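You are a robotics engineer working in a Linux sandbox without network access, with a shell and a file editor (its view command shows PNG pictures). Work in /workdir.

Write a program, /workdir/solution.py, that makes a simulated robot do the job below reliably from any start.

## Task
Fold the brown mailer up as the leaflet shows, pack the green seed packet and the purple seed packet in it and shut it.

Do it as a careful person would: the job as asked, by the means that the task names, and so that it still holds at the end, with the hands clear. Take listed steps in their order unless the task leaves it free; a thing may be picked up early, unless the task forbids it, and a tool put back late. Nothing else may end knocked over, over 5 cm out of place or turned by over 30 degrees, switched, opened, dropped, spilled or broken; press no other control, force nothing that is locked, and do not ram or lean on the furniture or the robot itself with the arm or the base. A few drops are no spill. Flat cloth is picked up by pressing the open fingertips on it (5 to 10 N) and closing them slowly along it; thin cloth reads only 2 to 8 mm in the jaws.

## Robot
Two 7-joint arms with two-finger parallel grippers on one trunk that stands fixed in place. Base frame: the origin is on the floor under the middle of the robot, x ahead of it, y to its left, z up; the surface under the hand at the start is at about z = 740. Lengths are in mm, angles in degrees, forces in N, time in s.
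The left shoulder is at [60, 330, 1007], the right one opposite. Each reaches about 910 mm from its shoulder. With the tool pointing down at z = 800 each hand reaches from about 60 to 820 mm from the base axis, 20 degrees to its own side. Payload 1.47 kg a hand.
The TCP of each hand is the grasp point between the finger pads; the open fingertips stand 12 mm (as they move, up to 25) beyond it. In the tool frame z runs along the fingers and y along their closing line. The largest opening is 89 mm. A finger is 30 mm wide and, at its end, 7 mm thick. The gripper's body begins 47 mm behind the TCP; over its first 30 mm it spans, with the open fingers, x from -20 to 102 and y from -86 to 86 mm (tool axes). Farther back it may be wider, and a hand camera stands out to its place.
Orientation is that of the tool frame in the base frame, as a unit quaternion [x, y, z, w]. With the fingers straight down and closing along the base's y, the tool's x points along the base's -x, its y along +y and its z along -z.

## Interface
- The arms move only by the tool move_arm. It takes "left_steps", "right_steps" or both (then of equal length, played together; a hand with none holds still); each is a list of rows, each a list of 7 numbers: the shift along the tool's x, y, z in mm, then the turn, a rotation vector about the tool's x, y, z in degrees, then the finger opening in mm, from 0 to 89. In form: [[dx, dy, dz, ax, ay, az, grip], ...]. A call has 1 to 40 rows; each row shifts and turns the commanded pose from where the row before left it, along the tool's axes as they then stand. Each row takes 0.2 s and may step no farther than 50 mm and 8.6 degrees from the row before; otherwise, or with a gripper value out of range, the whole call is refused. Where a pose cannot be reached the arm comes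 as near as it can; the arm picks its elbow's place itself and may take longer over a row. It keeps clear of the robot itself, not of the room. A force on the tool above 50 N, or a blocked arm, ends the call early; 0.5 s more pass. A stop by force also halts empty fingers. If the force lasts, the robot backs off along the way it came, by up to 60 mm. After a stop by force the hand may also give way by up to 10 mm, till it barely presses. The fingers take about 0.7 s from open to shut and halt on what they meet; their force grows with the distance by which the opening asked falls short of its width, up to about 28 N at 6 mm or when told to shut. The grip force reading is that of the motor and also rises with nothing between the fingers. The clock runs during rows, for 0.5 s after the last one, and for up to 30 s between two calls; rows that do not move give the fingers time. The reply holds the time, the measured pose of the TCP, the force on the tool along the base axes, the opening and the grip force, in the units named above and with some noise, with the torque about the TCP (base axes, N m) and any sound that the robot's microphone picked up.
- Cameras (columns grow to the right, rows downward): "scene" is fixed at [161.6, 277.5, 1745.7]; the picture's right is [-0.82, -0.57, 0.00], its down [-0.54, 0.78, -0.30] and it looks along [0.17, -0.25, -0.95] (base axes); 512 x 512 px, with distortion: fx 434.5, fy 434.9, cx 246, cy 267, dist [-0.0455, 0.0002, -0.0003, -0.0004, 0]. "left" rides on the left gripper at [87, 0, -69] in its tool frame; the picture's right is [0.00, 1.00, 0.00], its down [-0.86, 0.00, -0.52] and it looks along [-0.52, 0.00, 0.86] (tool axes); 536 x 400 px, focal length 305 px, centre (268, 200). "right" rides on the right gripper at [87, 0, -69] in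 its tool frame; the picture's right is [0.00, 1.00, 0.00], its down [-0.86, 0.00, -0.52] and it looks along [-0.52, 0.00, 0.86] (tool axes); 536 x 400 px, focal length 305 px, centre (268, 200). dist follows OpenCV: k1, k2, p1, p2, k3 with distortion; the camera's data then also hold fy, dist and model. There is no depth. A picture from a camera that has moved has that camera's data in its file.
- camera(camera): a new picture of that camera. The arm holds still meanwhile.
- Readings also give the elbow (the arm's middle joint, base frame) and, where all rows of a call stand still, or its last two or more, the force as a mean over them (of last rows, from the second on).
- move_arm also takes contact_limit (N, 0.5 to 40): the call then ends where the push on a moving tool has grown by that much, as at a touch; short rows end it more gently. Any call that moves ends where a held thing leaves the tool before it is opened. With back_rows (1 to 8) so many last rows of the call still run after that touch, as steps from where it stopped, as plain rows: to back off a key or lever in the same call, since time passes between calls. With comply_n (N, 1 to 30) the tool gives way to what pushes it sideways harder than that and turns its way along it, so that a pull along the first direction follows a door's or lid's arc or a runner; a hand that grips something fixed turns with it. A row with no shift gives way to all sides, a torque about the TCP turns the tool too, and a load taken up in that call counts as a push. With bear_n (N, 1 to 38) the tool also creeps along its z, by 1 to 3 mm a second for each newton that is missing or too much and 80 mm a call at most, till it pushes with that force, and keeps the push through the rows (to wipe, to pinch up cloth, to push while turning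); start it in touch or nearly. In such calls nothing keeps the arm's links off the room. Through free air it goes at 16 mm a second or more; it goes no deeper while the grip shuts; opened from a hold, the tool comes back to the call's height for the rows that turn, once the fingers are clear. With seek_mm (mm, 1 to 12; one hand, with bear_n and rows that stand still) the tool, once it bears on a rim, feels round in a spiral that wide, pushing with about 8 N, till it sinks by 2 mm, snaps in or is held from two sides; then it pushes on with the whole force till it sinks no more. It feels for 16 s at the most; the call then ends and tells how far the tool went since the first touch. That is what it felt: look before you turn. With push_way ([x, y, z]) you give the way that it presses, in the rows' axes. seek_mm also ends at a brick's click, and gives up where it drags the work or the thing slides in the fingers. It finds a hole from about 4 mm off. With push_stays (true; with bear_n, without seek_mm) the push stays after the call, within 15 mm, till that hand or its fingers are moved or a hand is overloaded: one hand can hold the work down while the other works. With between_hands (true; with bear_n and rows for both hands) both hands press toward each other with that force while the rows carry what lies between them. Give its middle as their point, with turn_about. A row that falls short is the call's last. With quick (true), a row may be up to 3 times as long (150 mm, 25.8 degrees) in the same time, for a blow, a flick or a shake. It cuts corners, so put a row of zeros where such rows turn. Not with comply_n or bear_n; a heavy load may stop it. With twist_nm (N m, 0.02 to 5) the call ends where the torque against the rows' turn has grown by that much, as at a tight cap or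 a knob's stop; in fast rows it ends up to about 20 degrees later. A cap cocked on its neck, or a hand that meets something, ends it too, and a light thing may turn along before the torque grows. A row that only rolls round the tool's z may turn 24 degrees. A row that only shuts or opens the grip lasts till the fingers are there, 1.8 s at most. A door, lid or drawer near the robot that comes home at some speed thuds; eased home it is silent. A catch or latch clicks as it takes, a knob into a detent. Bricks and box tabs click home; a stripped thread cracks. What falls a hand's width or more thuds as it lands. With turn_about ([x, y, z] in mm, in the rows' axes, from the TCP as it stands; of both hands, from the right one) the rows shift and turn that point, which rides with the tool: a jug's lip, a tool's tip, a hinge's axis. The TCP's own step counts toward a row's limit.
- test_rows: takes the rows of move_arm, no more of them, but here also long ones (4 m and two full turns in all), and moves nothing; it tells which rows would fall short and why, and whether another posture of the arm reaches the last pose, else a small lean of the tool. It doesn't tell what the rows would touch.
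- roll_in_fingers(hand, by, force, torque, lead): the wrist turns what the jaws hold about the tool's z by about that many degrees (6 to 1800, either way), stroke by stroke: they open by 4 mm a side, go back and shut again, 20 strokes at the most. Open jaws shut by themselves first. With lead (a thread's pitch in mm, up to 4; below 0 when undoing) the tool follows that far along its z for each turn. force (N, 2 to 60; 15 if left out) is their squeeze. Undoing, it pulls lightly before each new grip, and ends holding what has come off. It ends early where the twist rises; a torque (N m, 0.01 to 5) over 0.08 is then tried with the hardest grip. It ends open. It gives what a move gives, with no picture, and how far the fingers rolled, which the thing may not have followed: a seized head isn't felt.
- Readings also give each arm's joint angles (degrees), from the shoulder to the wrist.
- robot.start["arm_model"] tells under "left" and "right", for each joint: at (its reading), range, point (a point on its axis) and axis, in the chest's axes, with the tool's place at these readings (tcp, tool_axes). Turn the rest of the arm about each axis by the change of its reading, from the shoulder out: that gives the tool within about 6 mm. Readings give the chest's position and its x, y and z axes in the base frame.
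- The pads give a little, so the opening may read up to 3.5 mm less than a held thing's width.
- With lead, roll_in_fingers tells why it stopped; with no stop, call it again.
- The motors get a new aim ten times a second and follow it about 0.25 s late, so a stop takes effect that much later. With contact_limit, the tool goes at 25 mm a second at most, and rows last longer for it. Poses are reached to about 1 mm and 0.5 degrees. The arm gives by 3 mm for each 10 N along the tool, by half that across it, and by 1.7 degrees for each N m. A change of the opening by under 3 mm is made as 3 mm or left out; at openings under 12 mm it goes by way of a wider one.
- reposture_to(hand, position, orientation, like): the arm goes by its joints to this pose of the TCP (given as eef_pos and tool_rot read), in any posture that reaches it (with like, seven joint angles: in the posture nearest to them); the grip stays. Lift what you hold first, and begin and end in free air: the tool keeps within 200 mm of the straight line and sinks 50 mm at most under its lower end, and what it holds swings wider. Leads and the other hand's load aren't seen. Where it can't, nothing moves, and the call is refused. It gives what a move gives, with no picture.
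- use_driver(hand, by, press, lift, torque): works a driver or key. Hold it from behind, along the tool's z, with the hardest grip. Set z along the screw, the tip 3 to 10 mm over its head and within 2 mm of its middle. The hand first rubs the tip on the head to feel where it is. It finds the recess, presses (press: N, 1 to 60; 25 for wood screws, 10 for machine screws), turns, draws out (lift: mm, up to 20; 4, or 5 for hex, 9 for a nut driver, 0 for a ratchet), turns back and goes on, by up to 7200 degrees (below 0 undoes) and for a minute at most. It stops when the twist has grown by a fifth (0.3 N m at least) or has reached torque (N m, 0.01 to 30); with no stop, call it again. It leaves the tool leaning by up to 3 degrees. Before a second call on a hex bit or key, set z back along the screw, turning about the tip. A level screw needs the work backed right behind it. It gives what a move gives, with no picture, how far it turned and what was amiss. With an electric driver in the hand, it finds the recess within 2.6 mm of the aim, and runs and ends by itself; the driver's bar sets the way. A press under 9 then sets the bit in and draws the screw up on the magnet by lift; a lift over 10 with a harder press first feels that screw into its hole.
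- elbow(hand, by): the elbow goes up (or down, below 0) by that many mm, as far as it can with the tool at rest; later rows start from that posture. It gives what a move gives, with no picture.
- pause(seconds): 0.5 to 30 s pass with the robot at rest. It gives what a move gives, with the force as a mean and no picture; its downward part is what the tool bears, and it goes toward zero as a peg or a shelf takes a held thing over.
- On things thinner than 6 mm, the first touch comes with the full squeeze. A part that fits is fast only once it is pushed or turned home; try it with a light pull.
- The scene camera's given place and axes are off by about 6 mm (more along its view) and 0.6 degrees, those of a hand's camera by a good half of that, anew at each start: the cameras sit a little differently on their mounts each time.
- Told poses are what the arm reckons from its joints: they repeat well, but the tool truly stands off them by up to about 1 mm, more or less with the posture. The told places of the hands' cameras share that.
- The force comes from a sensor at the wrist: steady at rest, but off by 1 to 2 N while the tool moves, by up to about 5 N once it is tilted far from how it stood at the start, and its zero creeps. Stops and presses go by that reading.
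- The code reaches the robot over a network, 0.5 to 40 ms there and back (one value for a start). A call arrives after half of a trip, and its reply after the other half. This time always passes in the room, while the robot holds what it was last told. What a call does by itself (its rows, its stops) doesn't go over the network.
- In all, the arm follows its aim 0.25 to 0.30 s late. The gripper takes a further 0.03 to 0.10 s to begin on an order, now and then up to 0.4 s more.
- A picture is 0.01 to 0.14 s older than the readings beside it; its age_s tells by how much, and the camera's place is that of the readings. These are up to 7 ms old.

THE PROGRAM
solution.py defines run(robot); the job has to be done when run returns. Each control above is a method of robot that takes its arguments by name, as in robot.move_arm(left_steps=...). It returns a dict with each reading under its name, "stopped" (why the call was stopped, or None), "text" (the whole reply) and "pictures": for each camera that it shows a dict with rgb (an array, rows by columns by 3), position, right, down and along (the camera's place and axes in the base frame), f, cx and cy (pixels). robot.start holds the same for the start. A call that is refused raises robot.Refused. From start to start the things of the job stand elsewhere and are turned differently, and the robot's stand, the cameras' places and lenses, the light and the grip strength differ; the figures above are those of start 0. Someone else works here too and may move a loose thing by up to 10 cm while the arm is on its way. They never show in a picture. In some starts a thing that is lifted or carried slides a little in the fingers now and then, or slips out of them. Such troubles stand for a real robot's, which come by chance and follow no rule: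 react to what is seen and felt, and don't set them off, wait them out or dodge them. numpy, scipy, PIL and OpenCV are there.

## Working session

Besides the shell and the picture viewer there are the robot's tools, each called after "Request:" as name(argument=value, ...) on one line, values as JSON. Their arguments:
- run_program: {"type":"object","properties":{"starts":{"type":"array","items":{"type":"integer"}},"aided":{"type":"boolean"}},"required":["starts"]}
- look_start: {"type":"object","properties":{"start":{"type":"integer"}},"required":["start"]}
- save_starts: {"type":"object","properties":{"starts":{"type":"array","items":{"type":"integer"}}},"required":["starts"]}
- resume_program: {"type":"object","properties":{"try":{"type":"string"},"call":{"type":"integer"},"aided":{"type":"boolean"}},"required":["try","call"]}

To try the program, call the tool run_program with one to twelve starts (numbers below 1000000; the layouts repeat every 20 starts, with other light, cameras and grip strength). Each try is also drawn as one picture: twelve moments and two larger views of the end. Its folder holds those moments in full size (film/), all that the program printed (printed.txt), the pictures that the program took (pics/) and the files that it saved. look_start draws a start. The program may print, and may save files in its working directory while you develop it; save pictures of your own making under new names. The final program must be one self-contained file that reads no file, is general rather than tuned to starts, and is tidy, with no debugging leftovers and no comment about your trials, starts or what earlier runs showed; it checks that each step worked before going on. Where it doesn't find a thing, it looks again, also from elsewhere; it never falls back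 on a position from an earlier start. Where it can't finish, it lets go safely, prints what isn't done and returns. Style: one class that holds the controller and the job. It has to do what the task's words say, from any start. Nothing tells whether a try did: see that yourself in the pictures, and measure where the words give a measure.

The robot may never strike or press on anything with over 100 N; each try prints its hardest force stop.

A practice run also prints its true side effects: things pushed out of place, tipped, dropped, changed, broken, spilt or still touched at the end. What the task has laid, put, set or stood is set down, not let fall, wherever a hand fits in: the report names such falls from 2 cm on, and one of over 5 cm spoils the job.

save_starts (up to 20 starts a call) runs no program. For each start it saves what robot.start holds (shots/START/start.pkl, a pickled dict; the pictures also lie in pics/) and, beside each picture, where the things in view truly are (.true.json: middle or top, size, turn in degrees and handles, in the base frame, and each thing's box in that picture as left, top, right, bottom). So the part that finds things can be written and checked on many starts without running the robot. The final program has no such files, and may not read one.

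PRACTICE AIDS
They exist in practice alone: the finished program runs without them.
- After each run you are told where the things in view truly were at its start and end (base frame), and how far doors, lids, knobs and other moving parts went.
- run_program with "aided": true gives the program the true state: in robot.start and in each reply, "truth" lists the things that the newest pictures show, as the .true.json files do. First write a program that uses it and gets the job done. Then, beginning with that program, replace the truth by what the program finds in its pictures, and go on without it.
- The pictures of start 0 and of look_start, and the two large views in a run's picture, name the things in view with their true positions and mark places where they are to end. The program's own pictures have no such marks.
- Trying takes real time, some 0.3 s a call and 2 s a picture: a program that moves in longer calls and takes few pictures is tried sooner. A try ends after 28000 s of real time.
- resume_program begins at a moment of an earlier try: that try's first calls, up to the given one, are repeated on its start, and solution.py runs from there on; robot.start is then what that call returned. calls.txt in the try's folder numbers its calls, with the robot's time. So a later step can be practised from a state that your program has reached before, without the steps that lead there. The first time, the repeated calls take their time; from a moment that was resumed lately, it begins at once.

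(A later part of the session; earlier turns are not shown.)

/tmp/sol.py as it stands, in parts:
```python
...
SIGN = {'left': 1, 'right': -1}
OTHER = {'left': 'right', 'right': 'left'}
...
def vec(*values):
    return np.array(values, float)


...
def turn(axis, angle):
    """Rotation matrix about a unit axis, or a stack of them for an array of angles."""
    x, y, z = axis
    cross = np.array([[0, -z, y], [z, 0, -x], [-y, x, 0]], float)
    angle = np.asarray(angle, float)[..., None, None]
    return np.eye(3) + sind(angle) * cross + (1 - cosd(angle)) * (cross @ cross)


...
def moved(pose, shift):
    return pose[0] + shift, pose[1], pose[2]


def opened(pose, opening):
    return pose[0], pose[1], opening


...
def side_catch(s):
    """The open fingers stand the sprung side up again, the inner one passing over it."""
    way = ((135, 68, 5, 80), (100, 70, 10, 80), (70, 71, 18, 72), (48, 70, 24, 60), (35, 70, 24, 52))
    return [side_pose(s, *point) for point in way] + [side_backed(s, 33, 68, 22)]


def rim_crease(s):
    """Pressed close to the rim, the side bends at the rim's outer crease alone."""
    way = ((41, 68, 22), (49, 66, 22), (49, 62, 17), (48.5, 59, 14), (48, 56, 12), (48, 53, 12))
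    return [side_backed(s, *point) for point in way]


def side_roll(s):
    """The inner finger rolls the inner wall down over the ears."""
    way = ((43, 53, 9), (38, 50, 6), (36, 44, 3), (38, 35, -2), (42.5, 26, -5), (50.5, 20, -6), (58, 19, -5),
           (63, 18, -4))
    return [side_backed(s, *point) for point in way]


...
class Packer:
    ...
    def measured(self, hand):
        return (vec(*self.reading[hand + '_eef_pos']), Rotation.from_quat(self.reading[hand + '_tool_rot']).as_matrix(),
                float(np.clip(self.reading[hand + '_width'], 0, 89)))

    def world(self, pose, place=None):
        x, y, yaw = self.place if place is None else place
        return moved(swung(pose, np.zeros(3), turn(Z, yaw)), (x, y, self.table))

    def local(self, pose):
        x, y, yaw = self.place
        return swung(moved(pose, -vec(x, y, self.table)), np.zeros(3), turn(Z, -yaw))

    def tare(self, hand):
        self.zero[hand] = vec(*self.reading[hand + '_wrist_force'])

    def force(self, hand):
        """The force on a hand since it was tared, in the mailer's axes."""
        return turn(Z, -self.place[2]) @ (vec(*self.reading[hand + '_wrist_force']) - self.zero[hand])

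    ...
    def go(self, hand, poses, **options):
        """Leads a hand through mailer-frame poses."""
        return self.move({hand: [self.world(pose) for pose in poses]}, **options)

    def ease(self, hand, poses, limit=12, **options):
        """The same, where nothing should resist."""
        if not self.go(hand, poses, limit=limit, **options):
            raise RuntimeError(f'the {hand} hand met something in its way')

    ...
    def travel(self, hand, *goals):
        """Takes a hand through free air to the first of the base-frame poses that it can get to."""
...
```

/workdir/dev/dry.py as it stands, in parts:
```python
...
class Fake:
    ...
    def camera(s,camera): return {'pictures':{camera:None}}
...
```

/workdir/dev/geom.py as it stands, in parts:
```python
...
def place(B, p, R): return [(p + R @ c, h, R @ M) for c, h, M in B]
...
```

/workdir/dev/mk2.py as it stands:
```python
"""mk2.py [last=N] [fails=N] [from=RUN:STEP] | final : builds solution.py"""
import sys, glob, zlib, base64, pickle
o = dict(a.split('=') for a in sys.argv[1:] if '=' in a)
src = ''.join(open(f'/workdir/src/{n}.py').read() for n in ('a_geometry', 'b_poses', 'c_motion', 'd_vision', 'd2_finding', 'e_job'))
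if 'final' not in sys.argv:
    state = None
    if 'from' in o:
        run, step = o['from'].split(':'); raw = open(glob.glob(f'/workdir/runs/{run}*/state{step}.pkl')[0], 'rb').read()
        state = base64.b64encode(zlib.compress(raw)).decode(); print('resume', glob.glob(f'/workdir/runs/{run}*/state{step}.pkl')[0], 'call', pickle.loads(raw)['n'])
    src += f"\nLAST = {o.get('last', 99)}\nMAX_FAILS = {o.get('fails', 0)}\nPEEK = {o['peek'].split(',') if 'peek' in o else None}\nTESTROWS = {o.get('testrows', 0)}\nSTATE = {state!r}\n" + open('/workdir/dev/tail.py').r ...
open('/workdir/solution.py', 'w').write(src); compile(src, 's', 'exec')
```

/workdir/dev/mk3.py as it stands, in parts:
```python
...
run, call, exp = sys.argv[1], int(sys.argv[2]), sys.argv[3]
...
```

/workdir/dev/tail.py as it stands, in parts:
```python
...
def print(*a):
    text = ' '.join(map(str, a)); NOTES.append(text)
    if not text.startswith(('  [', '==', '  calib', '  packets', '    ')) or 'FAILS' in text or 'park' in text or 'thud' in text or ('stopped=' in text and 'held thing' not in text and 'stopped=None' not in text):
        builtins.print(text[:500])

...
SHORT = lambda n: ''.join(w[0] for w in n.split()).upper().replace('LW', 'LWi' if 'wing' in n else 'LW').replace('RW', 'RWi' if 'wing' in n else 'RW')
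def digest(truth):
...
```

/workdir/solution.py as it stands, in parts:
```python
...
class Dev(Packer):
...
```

Request:
resume_program(try="065_start102", call=371, aided=true)

```text
start 102: the program ran to its end; ended at 650 s after 52 calls; force stops 0; side effects: seed box front is still touched; picture: runs/066_start102/film.png
truly, at the start (base frame, mm): brown mailer middle [457.0, 101.0, 741.0], turned -64.0 degrees; seed packet middle [386.0, -119.0, 749.0], turned -129.0 degrees; brown mailer inside top [460.0, 102.0, 743.0], turned -64.0 degrees; seed packet middle [605.0, -161.0, 749.0], turned 127.0 degrees; brown mailer left outer wall middle [409.0, 199.0, 741.0], turned to -0.0 degrees (shut 90.0, open 0.0); brown mailer left wall top middle [395.0, 229.0, 741.0], turned to -0.0 degrees (shut 90.0, open 0.0); brown mailer left back ear middle [485.0, 221.0, 741.0], turned to 0.0 degrees (shut 90.0, open 0.0); drive brush middle [536.0, -273.0, 769.0], turned -90.0 degrees; brown mailer left front ear middle [345.0, 154.0, 741.0], turned to -0.0 degrees (shut 90.0, open 0.0); brown mailer back wall middle [528.0, 135.0, 741.0], turned to -0.0 degrees (shut 90.0, open 0.0); brown mailer left inner wall middle [380.0, 259.0, 741.0], turned to -0.0 degrees (shut 90.0, open 0.0); brown mailer front wall middle [385.0, 66.0, 741.0], turned to 0.0 degrees (shut 90.0, open 0.0); brown mailer left lid wing middle [560.0, 249.0, 741.0], turned to 0.0 degrees (shut 90.0, open 0.0); short brush middle [520.0, -341.0, 769.0], turned -90.0 degrees; roller rest middle [520.0, -306.0, 747.0], turned -90.0 degrees; brown mailer lid middle [598.0, 169.0, 741.0], turned to -0.0 degrees (shut 90.0, open 0.0)
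truly, at the end (base frame, mm): brown mailer middle [460.0, 131.0, 742.0], turned -100.0 degrees; seed packet middle [386.0, -119.0, 749.0], turned -129.0 degrees; brown mailer inside top [464.0, 131.0, 743.0], turned -100.0 degrees; seed packet middle [605.0, -161.0, 749.0], turned 127.0 degrees; brown mailer left front ear middle [446.0, 208.0, 771.0], turned to 96.0 degrees (shut 90.0, open 0.0); brown mailer front wall middle [412.0, 140.0, 772.0], turned to 89.6 degrees (shut 90.0, open 0.0); brown mailer left back ear middle [501.0, 199.0, 771.0], turned to 91.6 degrees (shut 90.0, open 0.0); brown mailer left outer wall middle [480.0, 239.0, 742.0], turned to 0.8 degrees (shut 90.0, open 0.0); brown mailer tuck flap middle [510.0, 122.0, 924.0], turned to -0.0 degrees (shut 90.0, open 0.0); brown mailer back wall middle [509.0, 123.0, 772.0], turned to 88.6 degrees (shut 90.0, open 0.0); brown mailer left wall top middle [486.0, 272.0, 742.0], turned to 0.2 degrees (shut 90.0, open 0.0); brown mailer right front ear middle [419.0, 63.0, 771.0], turned to 89.4 degrees (shut 90.0, open 0.0); brown mailer lid middle [510.0, 122.0, 850.0], turned to 1.0 degrees (shut 90.0, open 0.0); brown mailer left lid wing middle [526.0, 210.0, 850.0], turned to 1.0 degrees (shut 90.0, open 0.0); brown mailer right inner wall middle [447.0, 61.0, 774.0], turned to 95.7 degrees (shut 90.0, open 0.0); brown mailer right wall top middle [446.0, 57.0, 803.0], turned to 83.5 degrees (shut 90.0, open 0.0)
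truly, parts that move: brown mailer left outer wall turns from 90 (shut) to 0 (open) degrees: -0 at the start, -0 to 9.7 on the way, 0.8 at the end; brown mailer left wall top turns from 90 (shut) to 0 (open) degrees: -0 at the start, -0 to 0.4 on the way, 0.2 at the end; brown mailer left back ear turns from 90 (shut) to 0 (open) degrees: 0 at the start, -27.8 to 159.5 on the way, 91.6 at the end; brown mailer left front ear turns from 90 (shut) to 0 (open) degrees: -0 at the start, -27.9 to 163.8 on the way, 96 at the end; brown mailer back wall turns from 90 (shut) to 0 (open) degrees: -0 at the start, -0 to 148.2 on the way, 88.6 at the end; brown mailer left inner wall turns from 90 (shut) to 0 (open) degrees: -0 at the start, -0.1 to -0 on the way, -0.1 at the end; brown mailer front wall turns from 90 (shut) to 0 (open) degrees: 0 at the start, 0 to 146.9 on the way, 89.6 at the end; brown mailer left lid wing turns from 90 (shut) to 0 (open) degrees: 0 at the start, 0 to 1.4 on the way, 1 at the end
== 5 exp call 371 t=0 cpu=1
    376 r tip[ -16.4 -178.    64.1] w79.6 F[ 0.2 -0.3  0.7] BW=87 FW=90 LBE=92 LFE=96 LR=0 LW=1 RBE=93 RFE=94 RIW=3 RR=42 RW=44 RWi=1 at=(460, 131, -10, 0)
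    378 r tip[-16.2 -59.   57.6] w49.1 F[ 0.  -1.9  1.1] L=1 RIW=8 RR=69 RW=90
    380 r tip[-16.4 -62.9  60.1] w40.3 F[-0.4 -1.6  1.3] RIW=7 RR=72 at=(460, 132, -10, 0)
    382 r tip[-16.4 -66.   59.5] w31.7 F[-0.1 -1.3  1.9] RBE=94 RIW=8 RR=78
    384 r tip[-16.5 -66.4  57. ] w28.8 F[ 0.  -1.2  2. ] RBE=93 RIW=7 RR=89
    386 r tip[-16.1 -65.4  54.5] w28.8 F[-0.3 -0.4  1.6] RR=95
    388 r tip[-16.5 -65.8  52.7] w28.8 F[ 0.  -0.7  1.8] RIW=9 RR=98
    390 r tip[-16.  -65.2  50.7] w28.8 F[-0.3 -0.9  3. ] RIW=13 RR=99
    393 r tip[-16.5 -63.1  50. ] w35.3 F[-1.4  0.5  1.3] RBE=91 RFE=93 RIW=11
    395 r tip[-16.  -60.4  47.9] w40.0 F[ 0.5 -0.4  1.4] RIW=12
    397 r tip[-16.5 -59.3  43.2] w40.3 F[-1.2  0.3  1.6] RFE=92 RIW=19
    399 r tip[-15.9 -60.8  36.2] w40.3 F[0.4 0.5 0.9] RIW=32
    401 r tip[-16.6 -65.2  28. ] w37.6 F[-0.2  0.7  0.8] RBE=90 RIW=46
    403 r tip[-16.3 -68.6  21.9] w32.0 F[0.2 0.8 0.9] RIW=58 at=(460, 131, -10, 0)
    405 r tip[-16.7 -70.7  21. ] w25.9 F[-1.1  2.7  0.4] RFE=89 RIW=68 RR=94 RW=89
    407 r tip[-16.7 -72.2  21.6] w18.4 F[-0.8  1.5  3.7] RBE=92 RFE=92 RIW=95 RR=75 RW=90
  [412] drag_tab_down<exp: stopped=None heard: click 
  [423] r sees q=0.88 at [460.4 130.4 -10.4] err [ 0.4 -0.6 -0.4] 
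clicked True
GAVE UP
```

```bash
cd /workdir; cat > dev/x4.py <<'E'
def exp(c):
    for cam in ('left', 'right', 'scene'):
        c.robot.camera(camera=cam); t = digest(c.robot.truth)
        print(cam, {SHORT(n): a for n, a in t['angles'].items()}, t['place'], t.get('tilt'))
    for h in SIGN:
        p = c.local(c.measured(h)); print(h, p[0], p[2], c.reading[h + '_finger_force'], c.reading[h + '_wrist_force'], c.reading[h + '_wrist_torque'])
E
python dev/mk3.py 065_start102 389 x4
```

```text
(no output)
```

Request:
resume_program(try="065_start102", call=389, aided=true)

```text
start 102: the program ran to its end; ended at 625 s after 3 calls; force stops 0; side effects: seed box front is still touched; seed box right inner is still touched; picture: runs/067_start102/film.png
truly, at the start (base frame, mm): brown mailer middle [457.0, 101.0, 741.0], turned -64.0 degrees; seed packet middle [386.0, -119.0, 749.0], turned -129.0 degrees; brown mailer inside top [460.0, 102.0, 743.0], turned -64.0 degrees; seed packet middle [605.0, -161.0, 749.0], turned 127.0 degrees; brown mailer left outer wall middle [409.0, 199.0, 741.0], turned to -0.0 degrees (shut 90.0, open 0.0); brown mailer left wall top middle [395.0, 229.0, 741.0], turned to -0.0 degrees (shut 90.0, open 0.0); brown mailer left back ear middle [485.0, 221.0, 741.0], turned to 0.0 degrees (shut 90.0, open 0.0); drive brush middle [536.0, -273.0, 769.0], turned -90.0 degrees; brown mailer left front ear middle [345.0, 154.0, 741.0], turned to -0.0 degrees (shut 90.0, open 0.0); brown mailer back wall middle [528.0, 135.0, 741.0], turned to -0.0 degrees (shut 90.0, open 0.0); brown mailer left inner wall middle [380.0, 259.0, 741.0], turned to -0.0 degrees (shut 90.0, open 0.0); brown mailer front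 wall middle [385.0, 66.0, 741.0], turned to 0.0 degrees (shut 90.0, open 0.0); brown mailer left lid wing middle [560.0, 249.0, 741.0], turned to 0.0 degrees (shut 90.0, open 0.0); short brush middle [520.0, -341.0, 769.0], turned -90.0 degrees; roller rest middle [520.0, -306.0, 747.0], turned -90.0 degrees; brown mailer lid middle [598.0, 169.0, 741.0], turned to -0.0 degrees (shut 90.0, open 0.0)
truly, at the end (base frame, mm): brown mailer middle [460.0, 131.0, 741.0], turned -101.0 degrees; seed packet middle [386.0, -119.0, 749.0], turned -129.0 degrees; seed packet middle [605.0, -161.0, 749.0], turned 127.0 degrees; brown mailer right inner wall middle [450.0, 77.0, 778.0], turned to 45.9 degrees (shut 90.0, open 0.0); brown mailer right wall top middle [446.0, 56.0, 802.0], turned to 97.6 degrees (shut 90.0, open 0.0); brown mailer right outer wall middle [445.0, 53.0, 772.0], turned to 88.6 degrees (shut 90.0, open 0.0); brown mailer left front ear middle [446.0, 207.0, 771.0], turned to 96.0 degrees (shut 90.0, open 0.0); brown mailer front wall middle [411.0, 140.0, 772.0], turned to 89.4 degrees (shut 90.0, open 0.0); brown mailer left back ear middle [502.0, 198.0, 772.0], turned to 91.6 degrees (shut 90.0, open 0.0); brown mailer back wall middle [510.0, 121.0, 772.0], turned to 86.8 degrees (shut 90.0, open 0.0); brown mailer left outer wall middle [480.0, 238.0, 742.0], turned to 0.8 degrees (shut 90.0, open 0.0); brown mailer lid middle [513.0, 121.0, 850.0], turned to 1.2 degrees (shut 90.0, open 0.0); brown mailer left wall top middle [486.0, 271.0, 742.0], turned to 0.2 degrees (shut 90.0, open 0.0); brown mailer left lid wing middle [529.0, 209.0, 850.0], turned to 1.0 degrees (shut 90.0, open 0.0); brown mailer left inner wall middle [492.0, 304.0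, 743.0], turned to -0.1 degrees (shut 90.0, open 0.0); divider middle [495.0, 411.0, 789.0], turned 0.0 degrees
truly, parts that move: brown mailer left outer wall turns from 90 (shut) to 0 (open) degrees: -0 at the start, -0 to 0.8 on the way, 0.8 at the end; brown mailer left wall top turns from 90 (shut) to 0 (open) degrees: -0 at the start, -0 to 0.2 on the way, 0.2 at the end; brown mailer left back ear turns from 90 (shut) to 0 (open) degrees: 0 at the start, 0 to 91.7 on the way, 91.6 at the end; brown mailer left front ear turns from 90 (shut) to 0 (open) degrees: -0 at the start, -0 to 96.1 on the way, 96 at the end; brown mailer back wall turns from 90 (shut) to 0 (open) degrees: -0 at the start, -0 to 86.8 on the way, 86.8 at the end; brown mailer left inner wall turns from 90 (shut) to 0 (open) degrees: -0 at the start, -0.1 to -0 on the way, -0.1 at the end; brown mailer front wall turns from 90 (shut) to 0 (open) degrees: 0 at the start, 0 to 89.6 on the way, 89.4 at the end; brown mailer left lid wing turns from 90 (shut) to 0 (open) degrees: 0 at the start, 0 to 1.1 on the way, 1 at the end
== 5 exp call 389 t=0 cpu=0
left {'RIW': 46.0, 'RFE': 89.3, 'RR': 97.6, 'RW': 88.6, 'LFE': 96.0, 'RBE': 89.3, 'FW': 89.4, 'LBE': 91.6, 'BW': 86.8, 'LW': 0.8, 'RWi': 1.3, 'L': 1.2} [460. 131. -11.] 0
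right {'RIW': 45.9, 'RFE': 89.3, 'RR': 97.6, 'RW': 88.6, 'LFE': 96.0, 'RBE': 89.3, 'FW': 89.4, 'LBE': 91.6, 'BW': 86.8, 'LW': 0.8, 'L': 1.2, 'LR': 0.2, 'LWi': 1.0} [460. 131. -11.] 0
scene {'RIW': 45.9, 'RR': 97.6, 'RW': 88.6, 'LFE': 96.0, 'FW': 89.4, 'LBE': 91.6, 'BW': 86.8, 'LW': 0.8, 'L': 1.2, 'LR': 0.2, 'LWi': 1.0, 'LIW': -0.1} [460. 131. -11.] 0
left [-50.3  44.2  50.5] 2.9 22.6 [0.0, 0.3, 8.1] [0.31, -0.1, -0.02]
right [-15.7 -66.9  46.3] 55.6 0.1 [0.4, 0.1, 0.9] [0.06, 0.05, 0.01]
GAVE UP
```

```bash
cd /workdir; cat > dev/x5.py <<'E'
def tell(c, hand, tag, cam=True):
    p = c.local(c.measured(hand)); a = c.local(c.aim[hand])
    text = f"{c.robot.n} {tag} tcp{p[0]} aim{a[0]} w{p[2]:.1f}/{a[2]:.1f} G{c.reading[hand + '_finger_force']} F{c.force(hand)} T{turn(Z, -c.place[2]) @ vec(*c.reading[hand + '_wrist_torque']) * 100}"
    if cam:
        angles = {}
        for camera in (OTHER[hand], hand)[:cam]:
            c.robot.camera(camera=camera); t = digest(c.robot.truth); angles.update(t['angles'])
        text += ' ' + ' '.join(f'{SHORT(n)}={v}' for n, v in sorted(angles.items()) if OTHER[hand] not in n and 'lid' not in n and 'wing' not in n and 'flap' not in n)
    print(text)

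def exp(c, hand='right', dv=0, du=0):
    s, holder = SIGN[hand], OTHER[hand]
    c.duty = {hand: None, holder: 'pinch'}; c.aim[holder] = opened(moved(c.aim[holder], -2.5 * Z), 0)
    c.place = c.place + turn(Z, c.place[2]) @ vec(du, s * dv, 0)
    catch = side_catch(s)
    c.travel(hand, c.world(moved(catch[0], (0, 10 * s, 55))))
    c.go(hand, catch[:1], step=15)
    c.tare(hand)
    c.ease(hand, catch[1:], limit=15)
    tell(c, hand, 'caught', 0)
    for pose in rim_crease(s):
        c.go(hand, [pose], step=8)
        tell(c, hand, 'crease', 0)
    tell(c, hand, 'crease', 1)
    c.call('pause', seconds=10)
    for pose in side_roll(s):
        c.go(hand, [pose], limit=20, sweep=4)
        hard = np.linalg.norm(c.force(hand))
        tell(c, hand, 'roll', 2 if hard > 4 else 0)
        if hard > 12:
            print(c.reading['text']); break
E
python dev/mk3.py 065_start113 328 x5
```

```text
(no output)
```

Request:
resume_program(try="065_start113", call=328, aided=true)

```text
start 113: the program ran to its end; ended at 587 s after 25 calls; force stops 0; side effects: seed box front is still touched; seed box right side is still touched; seed box right inner is still touched; picture: runs/068_start113/film.png
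truly, at the start (base frame, mm): brown mailer middle [366.0, 72.0, 741.0], turned -80.0 degrees; seed packet middle [300.0, -214.0, 749.0], turned -75.0 degrees; brown mailer inside top [370.0, 73.0, 743.0], turned -80.0 degrees; seed packet middle [564.0, -177.0, 749.0], turned -65.0 degrees; brown mailer left back ear middle [425.0, 181.0, 741.0], turned to 0.0 degrees (shut 90.0, open 0.0); brown mailer back wall middle [445.0, 86.0, 741.0], turned to -0.0 degrees (shut 90.0, open 0.0); brown mailer left lid wing middle [505.0, 188.0, 741.0], turned to 0.0 degrees (shut 90.0, open 0.0); divider middle [395.0, 311.0, 789.0], turned 0.0 degrees; brown mailer lid middle [521.0, 100.0, 741.0], turned to -0.0 degrees (shut 90.0, open 0.0); brown mailer left outer wall middle [346.0, 179.0, 741.0], turned to -0.0 degrees (shut 90.0, open 0.0); brown mailer left wall top middle [340.0, 212.0, 741.0], turned to -0.0 degrees (shut 90.0, open 0.0); brown mailer left inner wall middle [334.0, 245.0, 741.0], turned to -0.0 degrees (shut 90.0, open 0.0); brown mailer right back ear middle [460.0, -9.0, 741.0], turned to 0.0 degrees (shut 90.0, open 0.0); brown mailer tuck flap middle [594.0, 114.0, 741.0], turned to -0.0 degrees (shut 90.0, open 0.0); brown mailer right lid wing middle [537.0, 13.0, 741.0], turned to 0.0 degrees (shut 90.0, open 0.0); short slat middle [395.0, 345.0, 770.0], turned 0.0 degrees
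truly, at the end (base frame, mm): brown mailer middle [462.0, 54.0, 741.0], turned -110.0 degrees; seed packet middle [300.0, -214.0, 749.0], turned -75.0 degrees; seed packet middle [564.0, -177.0, 749.0], turned -65.0 degrees; brown mailer right inner wall middle [440.0, -7.0, 775.0], turned to 88.6 degrees (shut 90.0, open 0.0); brown mailer right front ear middle [411.0, -6.0, 771.0], turned to 91.5 degrees (shut 90.0, open 0.0); brown mailer right outer wall middle [436.0, -19.0, 772.0], turned to 90.4 degrees (shut 90.0, open 0.0); brown mailer right wall top middle [437.0, -16.0, 803.0], turned to 78.7 degrees (shut 90.0, open 0.0); brown mailer left front ear middle [461.0, 131.0, 771.0], turned to 98.4 degrees (shut 90.0, open 0.0); brown mailer right back ear middle [464.0, -26.0, 771.0], turned to 91.3 degrees (shut 90.0, open 0.0); brown mailer front wall middle [416.0, 71.0, 772.0], turned to 89.6 degrees (shut 90.0, open 0.0); brown mailer left back ear middle [515.0, 114.0, 771.0], turned to 91.0 degrees (shut 90.0, open 0.0); brown mailer left outer wall middle [500.0, 157.0, 742.0], turned to 0.8 degrees (shut 90.0, open 0.0); brown mailer back wall middle [510.0, 37.0, 772.0], turned to 87.0 degrees (shut 90.0, open 0.0); brown mailer lid middle [513.0, 36.0, 850.0], turned to 1.2 degrees (shut 90.0, open 0.0); brown mailer left wall top middle [511.0, 188.0, 742.0], turned to 0.1 degrees (shut 90.0, open 0.0); brown mailer left lid wing middle [543.0, 119.0, 849.0], turned to 0.0 degrees (shut 90.0, open 0.0)
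truly, parts that move: brown mailer left back ear turns from 90 (shut) to 0 (open) degrees: 0 at the start, -27.8 to 156.9 on the way, 91 at the end; brown mailer back wall turns from 90 (shut) to 0 (open) degrees: -0 at the start, -0 to 148.1 on the way, 87 at the end; brown mailer left lid wing turns from 90 (shut) to 0 (open) degrees: 0 at the start, 0 to 1.4 on the way, 0 at the end; brown mailer lid turns from 90 (shut) to 0 (open) degrees: -0 at the start, -1 to 11.3 on the way, 1.2 at the end; brown mailer left outer wall turns from 90 (shut) to 0 (open) degrees: -0 at the start, -0 to 9.8 on the way, 0.8 at the end; brown mailer left wall top turns from 90 (shut) to 0 (open) degrees: -0 at the start, -0 to 0.3 on the way, 0.1 at the end; brown mailer left inner wall turns from 90 (shut) to 0 (open) degrees: -0 at the start, -0.1 to -0 on the way, -0.1 at the end; brown mailer right back ear turns from 90 (shut) to 0 (open) degrees: 0 at the start, -27.8 to 160.7 on the way, 91.3 at the end
== 5 exp call 328 t=0 cpu=1
333 caught tcp[-16.9 -68.1  79.3] aim[-16.  -66.7  79.1] w49.6/48.2 G0.4 F[ 0.  -2.7  0. ] T[11.6  3.2  3. ]
334 crease tcp[-16.  -71.3  82.6] aim[-16.  -71.1  81.6] w40.3/39.6 G0.1 F[-0.3 -1.1  1. ] T[9.  7.5 3. ]
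335 crease tcp[-16.1 -75.4  82.9] aim[-16.  -75.4  81.9] w30.4/31.0 G0.1 F[-0.  -1.1  1.4] T[13.7  9.2  4. ]
336 crease tcp[-16.5 -74.1  81.1] aim[-16.  -73.4  80.3] w30.4/29.9 G0.0 F[-0.3 -0.7  1.4] T[11.7 11.7  4. ]
337 crease tcp[-16.7 -72.1  79.7] aim[-16.  -71.9  78.6] w30.4/30.0 G0.1 F[0.2 0.4 1. ] T[16.6  7.1  3. ]
338 crease tcp[-16.7 -71.3  76.9] aim[-16.  -70.8  76.4] w30.4/30.2 G0.3 F[-1.  -0.2  1.9] T[14.4  4.2  2. ]
339 crease tcp[-16.  -70.9  75.1] aim[-16.  -70.8  73.4] w30.4/30.2 G0.3 F[-1.1 -0.5  2.8] T[15.8  0.4  2. ]
339 crease tcp[-16.  -70.9  75.1] aim[-16.  -70.8  73.4] w30.4/30.2 G0.3 F[-1.1 -0.5  2.8] T[15.8  0.4  2. ] BW=87.0 FW=89.6 RBE=94.4 RFE=94.7 RIW=11.4 RR=98.7 RW=90.5
342 roll tcp[-16.7 -67.   74.5] aim[-16.  -67.   73.8] w35.7/35.0 G0.4 F[-0.5  0.7  1. ] T[12.7 -2.8  0. ]
343 roll tcp[-16.5 -63.6  72.6] aim[-16.  -63.2  71.4] w39.7/39.7 G0.2 F[-0.4  0.4  1.3] T[14.5  1.   1. ]
344 roll tcp[-16.5 -61.6  67.7] aim[-16.  -61.   66.4] w42.8/41.6 G0.5 F[-0.6 -0.   2. ] T[15.6 -1.8  0. ]
345 roll tcp[-16.4 -60.5  61. ] aim[-16.  -60.4  59.6] w39.9/40.5 G1.1 F[-1.5  1.2  1.6] T[16.4  1.7  2. ]
346 roll tcp[-16.2 -62.3  53.1] aim[-16.  -62.4  51.9] w37.2/38.2 G0.5 F[-0.6  1.2  1.3] T[ 8.5 -0.1  0. ]
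349 roll tcp[-15.9 -66.5  46.6] aim[-16.  -66.5  46.4] w31.5/31.4 G0.7 F[-1.8  1.7  0.6] T[ 9.2 -2.   3. ]
350 roll tcp[-15.7 -70.2  46.2] aim[-16.  -70.4  45.1] w26.0/23.3 G5.3 F[-0.6  0.8  2.5] T[20.9 -2.  -4. ]
351 roll tcp[-15.7 -71.5  46.4] aim[-16.  -73.1  43.8] w20.4/17.7 G6.7 F[-1.2  1.6  5.5] T[31.1  8.1 -1. ] BW=87.0 FW=89.6 RBE=91.3 RFE=91.5 RIW=88.6 RR=78.7 RW=90.4
GAVE UP
```

```bash
cd /workdir; paste <(sed -n 368,393p runs/065_start102/calls.txt) <(sed -n 368,393p runs/067_start102/calls.txt); head -3 runs/067_start102/calls.txt; tail -3 runs/065_start102/calls.txt; tail -1 runs/065_start102/log.txt; grep -E "^(38[6-9]|39[01]) " runs/065_start102/log.txt; paste <(sed -n 326,351p runs/065_start113/calls.txt) <(sed -n 326,351p runs/068_start113/calls.txt)
```

```text
368 578.7 s test_rows	368 578.7 s test_rows
369 583.5 s move_arm	369 583.5 s move_arm
370 584.5 s pause	370 584.5 s pause
371 584.5 s camera	371 584.5 s camera
372 584.9 s test_rows	372 584.9 s test_rows
373 593.5 s move_arm	373 593.5 s move_arm
374 594.9 s move_arm	374 594.8 s move_arm
375 600.5 s move_arm	375 600.5 s move_arm
376 601.8 s move_arm	376 601.8 s move_arm
377 602.6 s move_arm	377 603.1 s move_arm
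378 603.4 s move_arm	378 604.4 s move_arm
379 604.1 s move_arm	379 605.1 s move_arm
380 604.9 s move_arm	380 605.9 s move_arm
381 606.2 s move_arm	381 606.7 s move_arm
382 616.7 s pause	382 617.2 s pause
383 618.0 s move_arm	383 618.5 s move_arm
384 619.3 s move_arm	384 619.8 s move_arm
385 620.6 s move_arm	385 620.6 s move_arm
386 621.6 s move_arm	386 621.5 s move_arm
387 622.5 s move_arm	387 622.4 s move_arm
388 623.3 s move_arm	388 623.3 s move_arm
389 625.7 s move_arm	389 624.8 s move_arm
390 627.9 s move_arm	390 624.9 s camera
391 629.9 s move_arm	391 624.9 s camera
392 632.0 s move_arm	392 624.9 s camera
393 632.2 s test_rows	
1 3.4 s reposture_to
2 6.5 s reposture_to
3 6.7 s test_rows
932 1515.8 s pause
933 1515.9 s test_rows
934 1520.5 s move_arm
935 1520s withdraw<<module> l [ 330.6  420.3 1069.2] w0.0 F[0.1 0.6 0.5] | r [ 330.1 -420.6 1069.1] w59.2 F[ 0.9 -0.9 -0.3]  
386 621s ease<roll_side_in<fold_side l [419.6 182.9 789.1] w2.9 F[1.  0.  4.7] | r [434.8  72.5 808. ] w43.6 F[ 0.  -1.3  5.5]  
387 622s ease<roll_side_in<fold_side l [419.6 182.9 789.1] w2.9 F[1.3 0.2 4.2] | r [434.9  73.6 802.4] w43.2 F[ 0.4 -1.8  6.6]  
388 622s ease<roll_side_in<fold_side l [419.5 182.9 789. ] w2.9 F[1.  1.  4.3] | r [434.4  71.9 795. ] w41.6 F[ 0.3 -1.7  7.3]  
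389 623s ease<roll_side_in<fold_side l [419.5 182.9 788.9] w2.9 F[1.5 0.2 3.9] | r [434.4  71.5 794.5] w40.3 F[-0.5  0.6 14.8]  
390 626s set_grip<roll_side_in<fold_side l [419.4 182.9 789. ] w2.9 F[0.7 0.4 4.9] | r [434.1  71.7 795.3] w55.6 F[ 0.5 -0.1  0.9]  
391 628s back_off<back_off l [419.2 182.8 789. ] w2.9 F[0.8 0.1 4.3] | r [435.3  73.4 870.1] w55.6 F[ 0.3 -0.7 -0.2]  
326 542.6 s move_arm	326 542.6 s move_arm
327 543.7 s pause	327 543.7 s pause
328 543.7 s camera	328 543.7 s camera
329 544.0 s test_rows	329 543.8 s test_rows
330 552.5 s move_arm	330 552.3 s move_arm
331 553.3 s move_arm	331 553.1 s move_arm
332 554.6 s move_arm	332 554.5 s move_arm
333 559.8 s move_arm	333 560.1 s move_arm
334 560.5 s move_arm	334 560.9 s move_arm
335 561.9 s move_arm	335 561.6 s move_arm
336 562.6 s move_arm	336 562.4 s move_arm
337 563.4 s move_arm	337 563.2 s move_arm
338 564.7 s move_arm	338 564.0 s move_arm
339 565.5 s move_arm	339 564.8 s move_arm
340 566.2 s move_arm	340 564.8 s camera
341 567.0 s move_arm	341 575.3 s pause
342 577.5 s pause	342 576.6 s move_arm
343 578.2 s move_arm	343 577.9 s move_arm
344 579.5 s move_arm	344 579.2 s move_arm
345 580.9 s move_arm	345 580.2 s move_arm
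346 581.8 s move_arm	346 581.1 s move_arm
347 582.7 s move_arm	347 582.6 s move_arm
348 583.5 s move_arm	348 583.4 s move_arm
349 585.9 s move_arm	349 584.1 s move_arm
350 588.1 s move_arm	350 585.4 s move_arm
351 590.0 s move_arm	351 586.7 s move_arm
```

```bash
cd /workdir; python - <<'E'
s=open('dev/mk2.py').read()
if 'patch' not in s:
    s=s.replace("open('/workdir/solution.py', 'w')","    if 'patch' in o:\n        src += open(f\"/workdir/dev/{o['patch']}.py\").read()\nopen('/workdir/solution.py', 'w')")
    open('dev/mk2.py','w').write(s)
E
cat > dev/p1.py <<'E'

def tell(c, hand, tag, cam=True):
    p = c.local(c.measured(hand)); a = c.local(c.aim[hand])
    text = f"    {c.robot.n} {tag} tcp{p[0]} aim{a[0]} w{p[2]:.1f}/{a[2]:.1f} G{c.reading[hand + '_finger_force']} F{c.force(hand)} T{turn(Z, -c.place[2]) @ vec(*c.reading[hand + '_wrist_torque']) * 100}"
    if cam:
        angles = {}
        for camera in (OTHER[hand], hand)[:cam]:
            c.robot.camera(camera=camera); t = digest(c.robot.truth); angles.update(t['angles'])
        text += ' ' + ' '.join(f'{SHORT(n)}={v}' for n, v in sorted(angles.items()) if OTHER[hand] not in n and 'lid' not in n and 'flap' not in n)
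    print(text)

def roll(c, hand, seconds):
    s = SIGN[hand]
    catch = side_catch(s)
    c.travel(hand, c.world(moved(catch[0], (0, 10 * s, 55))))
    c.go(hand, catch[:1], step=15)
    c.tare(hand)
    tell(c, hand, 'before', 2)
    c.ease(hand, catch[1:], limit=15)
    tell(c, hand, 'caught', 0)
    for pose in rim_crease(s):
        c.go(hand, [pose], step=8)
        tell(c, hand, 'crease', 0)
    c.call('pause', seconds=10)
    tell(c, hand, 'crease', 2)
    for pose in side_roll(s):
        c.go(hand, [pose], limit=20, sweep=4)
        hard = np.linalg.norm(c.force(hand))
        tell(c, hand, 'roll', 2 if hard > 4 else 0)
        if hard > 12:
            print('    ' + c.reading['text']); raise RuntimeError('jam')
Dev.roll_side_in = roll
E
python dev/mk2.py last=5 fails=0 patch=p1
```

```text
(no output)
```

Request:
run_program(starts=[102,113,111], aided=true)

```text
start 102: the program ran to its end; ended at 660 s after 411 calls; force stops 0; side effects: seed box front is still touched; picture: runs/069_start102/film.png
truly, at the start (base frame, mm): brown mailer middle [457.0, 101.0, 741.0], turned -64.0 degrees; seed packet middle [386.0, -119.0, 749.0], turned -129.0 degrees; brown mailer inside top [460.0, 102.0, 743.0], turned -64.0 degrees; seed packet middle [605.0, -161.0, 749.0], turned 127.0 degrees; brown mailer left outer wall middle [409.0, 199.0, 741.0], turned to -0.0 degrees (shut 90.0, open 0.0); brown mailer left wall top middle [395.0, 229.0, 741.0], turned to -0.0 degrees (shut 90.0, open 0.0); brown mailer left back ear middle [485.0, 221.0, 741.0], turned to 0.0 degrees (shut 90.0, open 0.0); drive brush middle [536.0, -273.0, 769.0], turned -90.0 degrees; brown mailer left front ear middle [345.0, 154.0, 741.0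], turned to -0.0 degrees (shut 90.0, open 0.0); brown mailer back wall middle [528.0, 135.0, 741.0], turned to -0.0 degrees (shut 90.0, open 0.0); brown mailer left inner wall middle [380.0, 259.0, 741.0], turned to -0.0 degrees (shut 90.0, open 0.0); brown mailer front wall middle [385.0, 66.0, 741.0], turned to 0.0 degrees (shut 90.0, open 0.0); brown mailer left lid wing middle [560.0, 249.0, 741.0], turned to 0.0 degrees (shut 90.0, open 0.0); short brush middle [520.0, -341.0, 769.0], turned -90.0 degrees; roller rest middle [520.0, -306.0, 747.0], turned -90.0 degrees; brown mailer lid middle [598.0, 169.0, 741.0], turned to -0.0 degrees (shut 90.0, open 0.0)
truly, at the end (base frame, mm): brown mailer middle [460.0, 133.0, 742.0], turned -100.0 degrees; seed packet middle [386.0, -119.0, 749.0], turned -129.0 degrees; brown mailer inside top [464.0, 132.0, 743.0], turned -100.0 degrees; seed packet middle [605.0, -161.0, 749.0], turned 127.0 degrees; brown mailer left front ear middle [445.0, 209.0, 771.0], turned to 96.7 degrees (shut 90.0, open 0.0); brown mailer front wall middle [412.0, 141.0, 772.0], turned to 89.7 degrees (shut 90.0, open 0.0); brown mailer left back ear middle [501.0, 201.0, 771.0], turned to 93.0 degrees (shut 90.0, open 0.0); brown mailer left outer wall middle [479.0, 241.0, 742.0], turned to 0.8 degrees (shut 90.0, open 0.0); brown mailer tuck flap middle [511.0, 124.0, 924.0], turned to -0.0 degrees (shut 90.0, open 0.0); brown mailer back wall middle [509.0, 125.0, 772.0], turned to 88.6 degrees (shut 90.0, open 0.0); brown mailer left wall top middle [485.0, 274.0, 742.0], turned to 0.1 degrees (shut 90.0, open 0.0); brown mailer lid middle [510.0, 125.0, 850.0], turned to 1.1 degrees (shut 90.0, open 0.0); brown mailer left lid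 wing middle [525.0, 212.0, 850.0], turned to 0.0 degrees (shut 90.0, open 0.0); brown mailer right inner wall middle [448.0, 63.0, 772.0], turned to 85.7 degrees (shut 90.0, open 0.0); brown mailer right wall top middle [448.0, 59.0, 802.0], turned to 93.6 degrees (shut 90.0, open 0.0); brown mailer right outer wall middle [447.0, 56.0, 772.0], turned to 89.5 degrees (shut 90.0, open 0.0)
truly, parts that move: brown mailer left outer wall turns from 90 (shut) to 0 (open) degrees: -0 at the start, -0 to 9.8 on the way, 0.8 at the end; brown mailer left wall top turns from 90 (shut) to 0 (open) degrees: -0 at the start, -0 to 0.4 on the way, 0.1 at the end; brown mailer left back ear turns from 90 (shut) to 0 (open) degrees: 0 at the start, -27.8 to 158.9 on the way, 93 at the end; brown mailer left front ear turns from 90 (shut) to 0 (open) degrees: -0 at the start, -36.5 to 164.8 on the way, 96.7 at the end; brown mailer back wall turns from 90 (shut) to 0 (open) degrees: -0 at the start, -0 to 148.1 on the way, 88.6 at the end; brown mailer left inner wall turns from 90 (shut) to 0 (open) degrees: -0 at the start, -0.1 to -0 on the way, -0.1 at the end; brown mailer front wall turns from 90 (shut) to 0 (open) degrees: 0 at the start, 0 to 148.9 on the way, 89.7 at the end; brown mailer left lid wing turns from 90 (shut) to 0 (open) degrees: 0 at the start, 0 to 1.4 on the way, 0 at the end

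start 113: the program ran to its end; ended at 299 s after 195 calls; force stops 0; side effects: seed box front is still touched; seed box right inner is still touched; picture: runs/069_start113/film.png
truly, at the start (base frame, mm): brown mailer middle [366.0, 72.0, 741.0], turned -80.0 degrees; seed packet middle [300.0, -214.0, 749.0], turned -75.0 degrees; brown mailer inside top [370.0, 73.0, 743.0], turned -80.0 degrees; seed packet middle [564.0, -177.0, 749.0], turned -65.0 degrees; brown mailer left back ear middle [425.0, 181.0, 741.0], turned to 0.0 degrees (shut 90.0, open 0.0); brown mailer back wall middle [445.0, 86.0, 741.0], turned to -0.0 degrees (shut 90.0, open 0.0); brown mailer left lid wing middle [505.0, 188.0, 741.0], turned to 0.0 degrees (shut 90.0, open 0.0); divider middle [395.0, 311.0, 789.0], turned 0.0 degrees; brown mailer lid middle [521.0, 100.0, 741.0], turned to -0.0 degrees (shut 90.0, open 0.0); brown mailer left outer wall middle [346.0, 179.0, 741.0], turned to -0.0 degrees (shut 90.0, open 0.0); brown mailer left wall top middle [340.0, 212.0, 741.0], turned to -0.0 degrees (shut 90.0, open 0.0); brown mailer left inner wall middle [334.0, 245.0, 741.0], turned to -0.0 degrees (shut 90.0, open 0.0); brown mailer right back ear middle [460.0, -9.0, 741.0], turned to 0.0 degrees (shut 90.0, open 0.0); brown mailer tuck flap middle [594.0, 114.0, 741.0], turned to -0.0 degrees (shut 90.0, open 0.0); brown mailer right lid wing middle [537.0, 13.0, 741.0], turned to 0.0 degrees (shut 90.0, open 0.0); short slat middle [395.0, 345.0, 770.0], turned 0.0 degrees
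truly, at the end (base frame, mm): brown mailer middle [370.0, 71.0, 742.0], turned -85.0 degrees; seed packet middle [300.0, -214.0, 749.0], turned -75.0 degrees; brown mailer inside top [374.0, 72.0, 743.0], turned -85.0 degrees; seed packet middle [564.0, -177.0, 749.0], turned -65.0 degrees; brown mailer right inner wall middle [386.0, -104.0, 741.0], turned to 0.7 degrees (shut 90.0, open 0.0); brown mailer right wall top middle [383.0, -71.0, 741.0], turned to -0.7 degrees (shut 90.0, open 0.0); brown mailer front wall middle [322.0, 67.0, 772.0], turned to 90.0 degrees (shut 90.0, open 0.0); brown mailer left front ear middle [307.0, 161.0, 770.0], turned to -16.7 degrees (shut 90.0, open 0.0); brown mailer right outer wall middle [380.0, -37.0, 742.0], turned to -0.0 degrees (shut 90.0, open 0.0); brown mailer right back ear middle [433.0, -19.0, 770.0], turned to -10.2 degrees (shut 90.0, open 0.0); brown mailer right front ear middle [324.0, -29.0, 770.0], turned to -16.7 degrees (shut 90.0, open 0.0); brown mailer left outer wall middle [360.0, 180.0, 742.0], turned to 0.0 degrees (shut 90.0, open 0.0); brown mailer back wall middle [421.0, 76.0, 772.0], turned to 86.5 degrees (shut 90.0, open 0.0); brown mailer left back ear middle [416.0, 172.0, 770.0], turned to -10.2 degrees (shut 90.0, open 0.0); brown mailer left wall top middle [357.0, 214.0, 742.0], turned to 0.3 degrees (shut 90.0, open 0.0); brown mailer right lid wing middle [433.0, -12.0, 850.0], turned to 1.3 degrees (shut 90.0, open 0.0)
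truly, parts that move: brown mailer left back ear turns from 90 (shut) to 0 (open) degrees: 0 at the start, -23.3 to 0.2 on the way, -10.2 at the end; brown mailer back wall turns from 90 (shut) to 0 (open) degrees: -0 at the start, -0 to 146.3 on the way, 86.5 at the end; brown mailer left lid wing turns from 90 (shut) to 0 (open) degrees: 0 at the start, 0 to 1.4 on the way, 1.4 at the end; brown mailer lid turns from 90 (shut) to 0 (open) degrees: -0 at the start, -0.9 to 1.4 on the way, 0.9 at the end; brown mailer left outer wall turns from 90 (shut) to 0 (open) degrees: -0 at the start, -0 to 0.6 on the way, 0 at the end; brown mailer left wall top turns from 90 (shut) to 0 (open) degrees: -0 at the start, -0 to 0.4 on the way, 0.3 at the end; brown mailer left inner wall turns from 90 (shut) to 0 (open) degrees: -0 at the start, -0 to -0 on the way, -0 at the end; brown mailer right back ear turns from 90 (shut) to 0 (open) degrees: 0 at the start, -23.3 to 1.8 on the way, -10.2 at the end
fold the back wall up: the left hand found nothing to press on
too many failures

start 111: the program ran to its end; ended at 282 s after 195 calls; force stops 0; side effects: none; picture: runs/069_start111/film.png
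truly, at the start (base frame, mm): brown mailer middle [420.0, 81.0, 741.0], turned -119.0 degrees; seed packet middle [352.0, -237.0, 749.0], turned 80.0 degrees; brown mailer inside top [423.0, 79.0, 743.0], turned -119.0 degrees; seed packet middle [517.0, -215.0, 749.0], turned 7.0 degrees; drive brush middle [486.0, -323.0, 769.0], turned -90.0 degrees; short brush middle [470.0, -391.0, 769.0], turned -90.0 degrees; roller rest middle [470.0, -356.0, 747.0], turned -90.0 degrees; brusher frame middle [507.0, -543.0, 791.0], turned -90.0 degrees; bearing keeper middle [359.0, -506.0, 758.0], turned 0.0 degrees; brown mailer front wall middle [350.0, 119.0, 741.0], turned to 0.0 degrees (shut 90.0, open 0.0); brown mailer right lid wing middle [514.0, -74.0, 741.0], turned to 0.0 degrees (shut 90.0, open 0.0); brown mailer right front ear middle [305.0, 34.0, 741.0], turned to -0.0 degrees (shut 90.0, open 0.0); brown mailer left front ear middle [398.0, 203.0, 741.0], turned to -0.0 degrees (shut 90.0, open 0.0); brown mailer right outer wall middle [367.0, -15.0, 741.0], turned to -0.0 degrees (shut 90.0, open 0.0); brown mailer left outer wall middle [473.0, 176.0, 741.0], turned to -0.0 degrees (shut 90.0, open 0.0); bearing keeper middle [307.0, -506.0, 758.0], turned 0.0 degrees
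truly, at the end (base frame, mm): brown mailer middle [409.0, 87.0, 743.0], turned -88.0 degrees; seed packet middle [352.0, -237.0, 749.0], turned 80.0 degrees; brown mailer inside top [413.0, 87.0, 744.0], turned -88.0 degrees; seed packet middle [517.0, -215.0, 749.0], turned 7.0 degrees; brown mailer front wall middle [353.0, 85.0, 773.0], turned to 74.8 degrees (shut 90.0, open 0.0); brown mailer left front ear middle [346.0, 181.0, 771.0], turned to -13.1 degrees (shut 90.0, open 0.0); brown mailer left outer wall middle [406.0, 196.0, 743.0], turned to 0.1 degrees (shut 90.0, open 0.0); brown mailer left wall top middle [405.0, 229.0, 743.0], turned to 0.1 degrees (shut 90.0, open 0.0); brown mailer back wall middle [487.0, 89.0, 751.0], turned to 19.3 degrees (shut 90.0, open 0.0); brown mailer left back ear middle [483.0, 185.0, 750.0], turned to 0.1 degrees (shut 90.0, open 0.0); brown mailer right front ear middle [351.0, -11.0, 771.0], turned to -13.1 degrees (shut 90.0, open 0.0); brown mailer left inner wall middle [404.0, 262.0, 743.0], turned to -0.0 degrees (shut 90.0, open 0.0); brown mailer right outer wall middle [412.0, -22.0, 743.0], turned to 0.4 degrees (shut 90.0, open 0.0); brown mailer right back ear middle [488.0, -8.0, 750.0], turned to 0.3 degrees (shut 90.0, open 0.0); brown mailer right wall top middle [413.0, -56.0, 743.0], turned to 0.3 degrees (shut 90.0, open 0.0); brown mailer left lid wing middle [558.0, 180.0, 775.0], turned to 0.1 degrees (shut 90.0, open 0.0)
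truly, parts that move: brown mailer front wall turns from 90 (shut) to 0 (open) degrees: 0 at the start, 0 to 146.8 on the way, 74.8 at the end; brown mailer right lid wing turns from 90 (shut) to 0 (open) degrees: 0 at the start, 0 to 0.4 on the way, 0.4 at the end; brown mailer right front ear turns from 90 (shut) to 0 (open) degrees: -0 at the start, -27.9 to -0 on the way, -13.1 at the end; brown mailer left front ear turns from 90 (shut) to 0 (open) degrees: -0 at the start, -27.9 to -0 on the way, -13.1 at the end; brown mailer right outer wall turns from 90 (shut) to 0 (open) degrees: -0 at the start, -0 to 1.7 on the way, 0.4 at the end; brown mailer left outer wall turns from 90 (shut) to 0 (open) degrees: -0 at the start, -0 to 1.1 on the way, 0.1 at the end; brown mailer right inner wall turns from 90 (shut) to 0 (open) degrees: -0 at the start, -0 to -0 on the way, -0 at the end; brown mailer right back ear turns from 90 (shut) to 0 (open) degrees: 0 at the start, 0 to 0.3 on the way, 0.3 at the end
fold the back wall up: the back wall stands at 22 degrees only
too many failures
```

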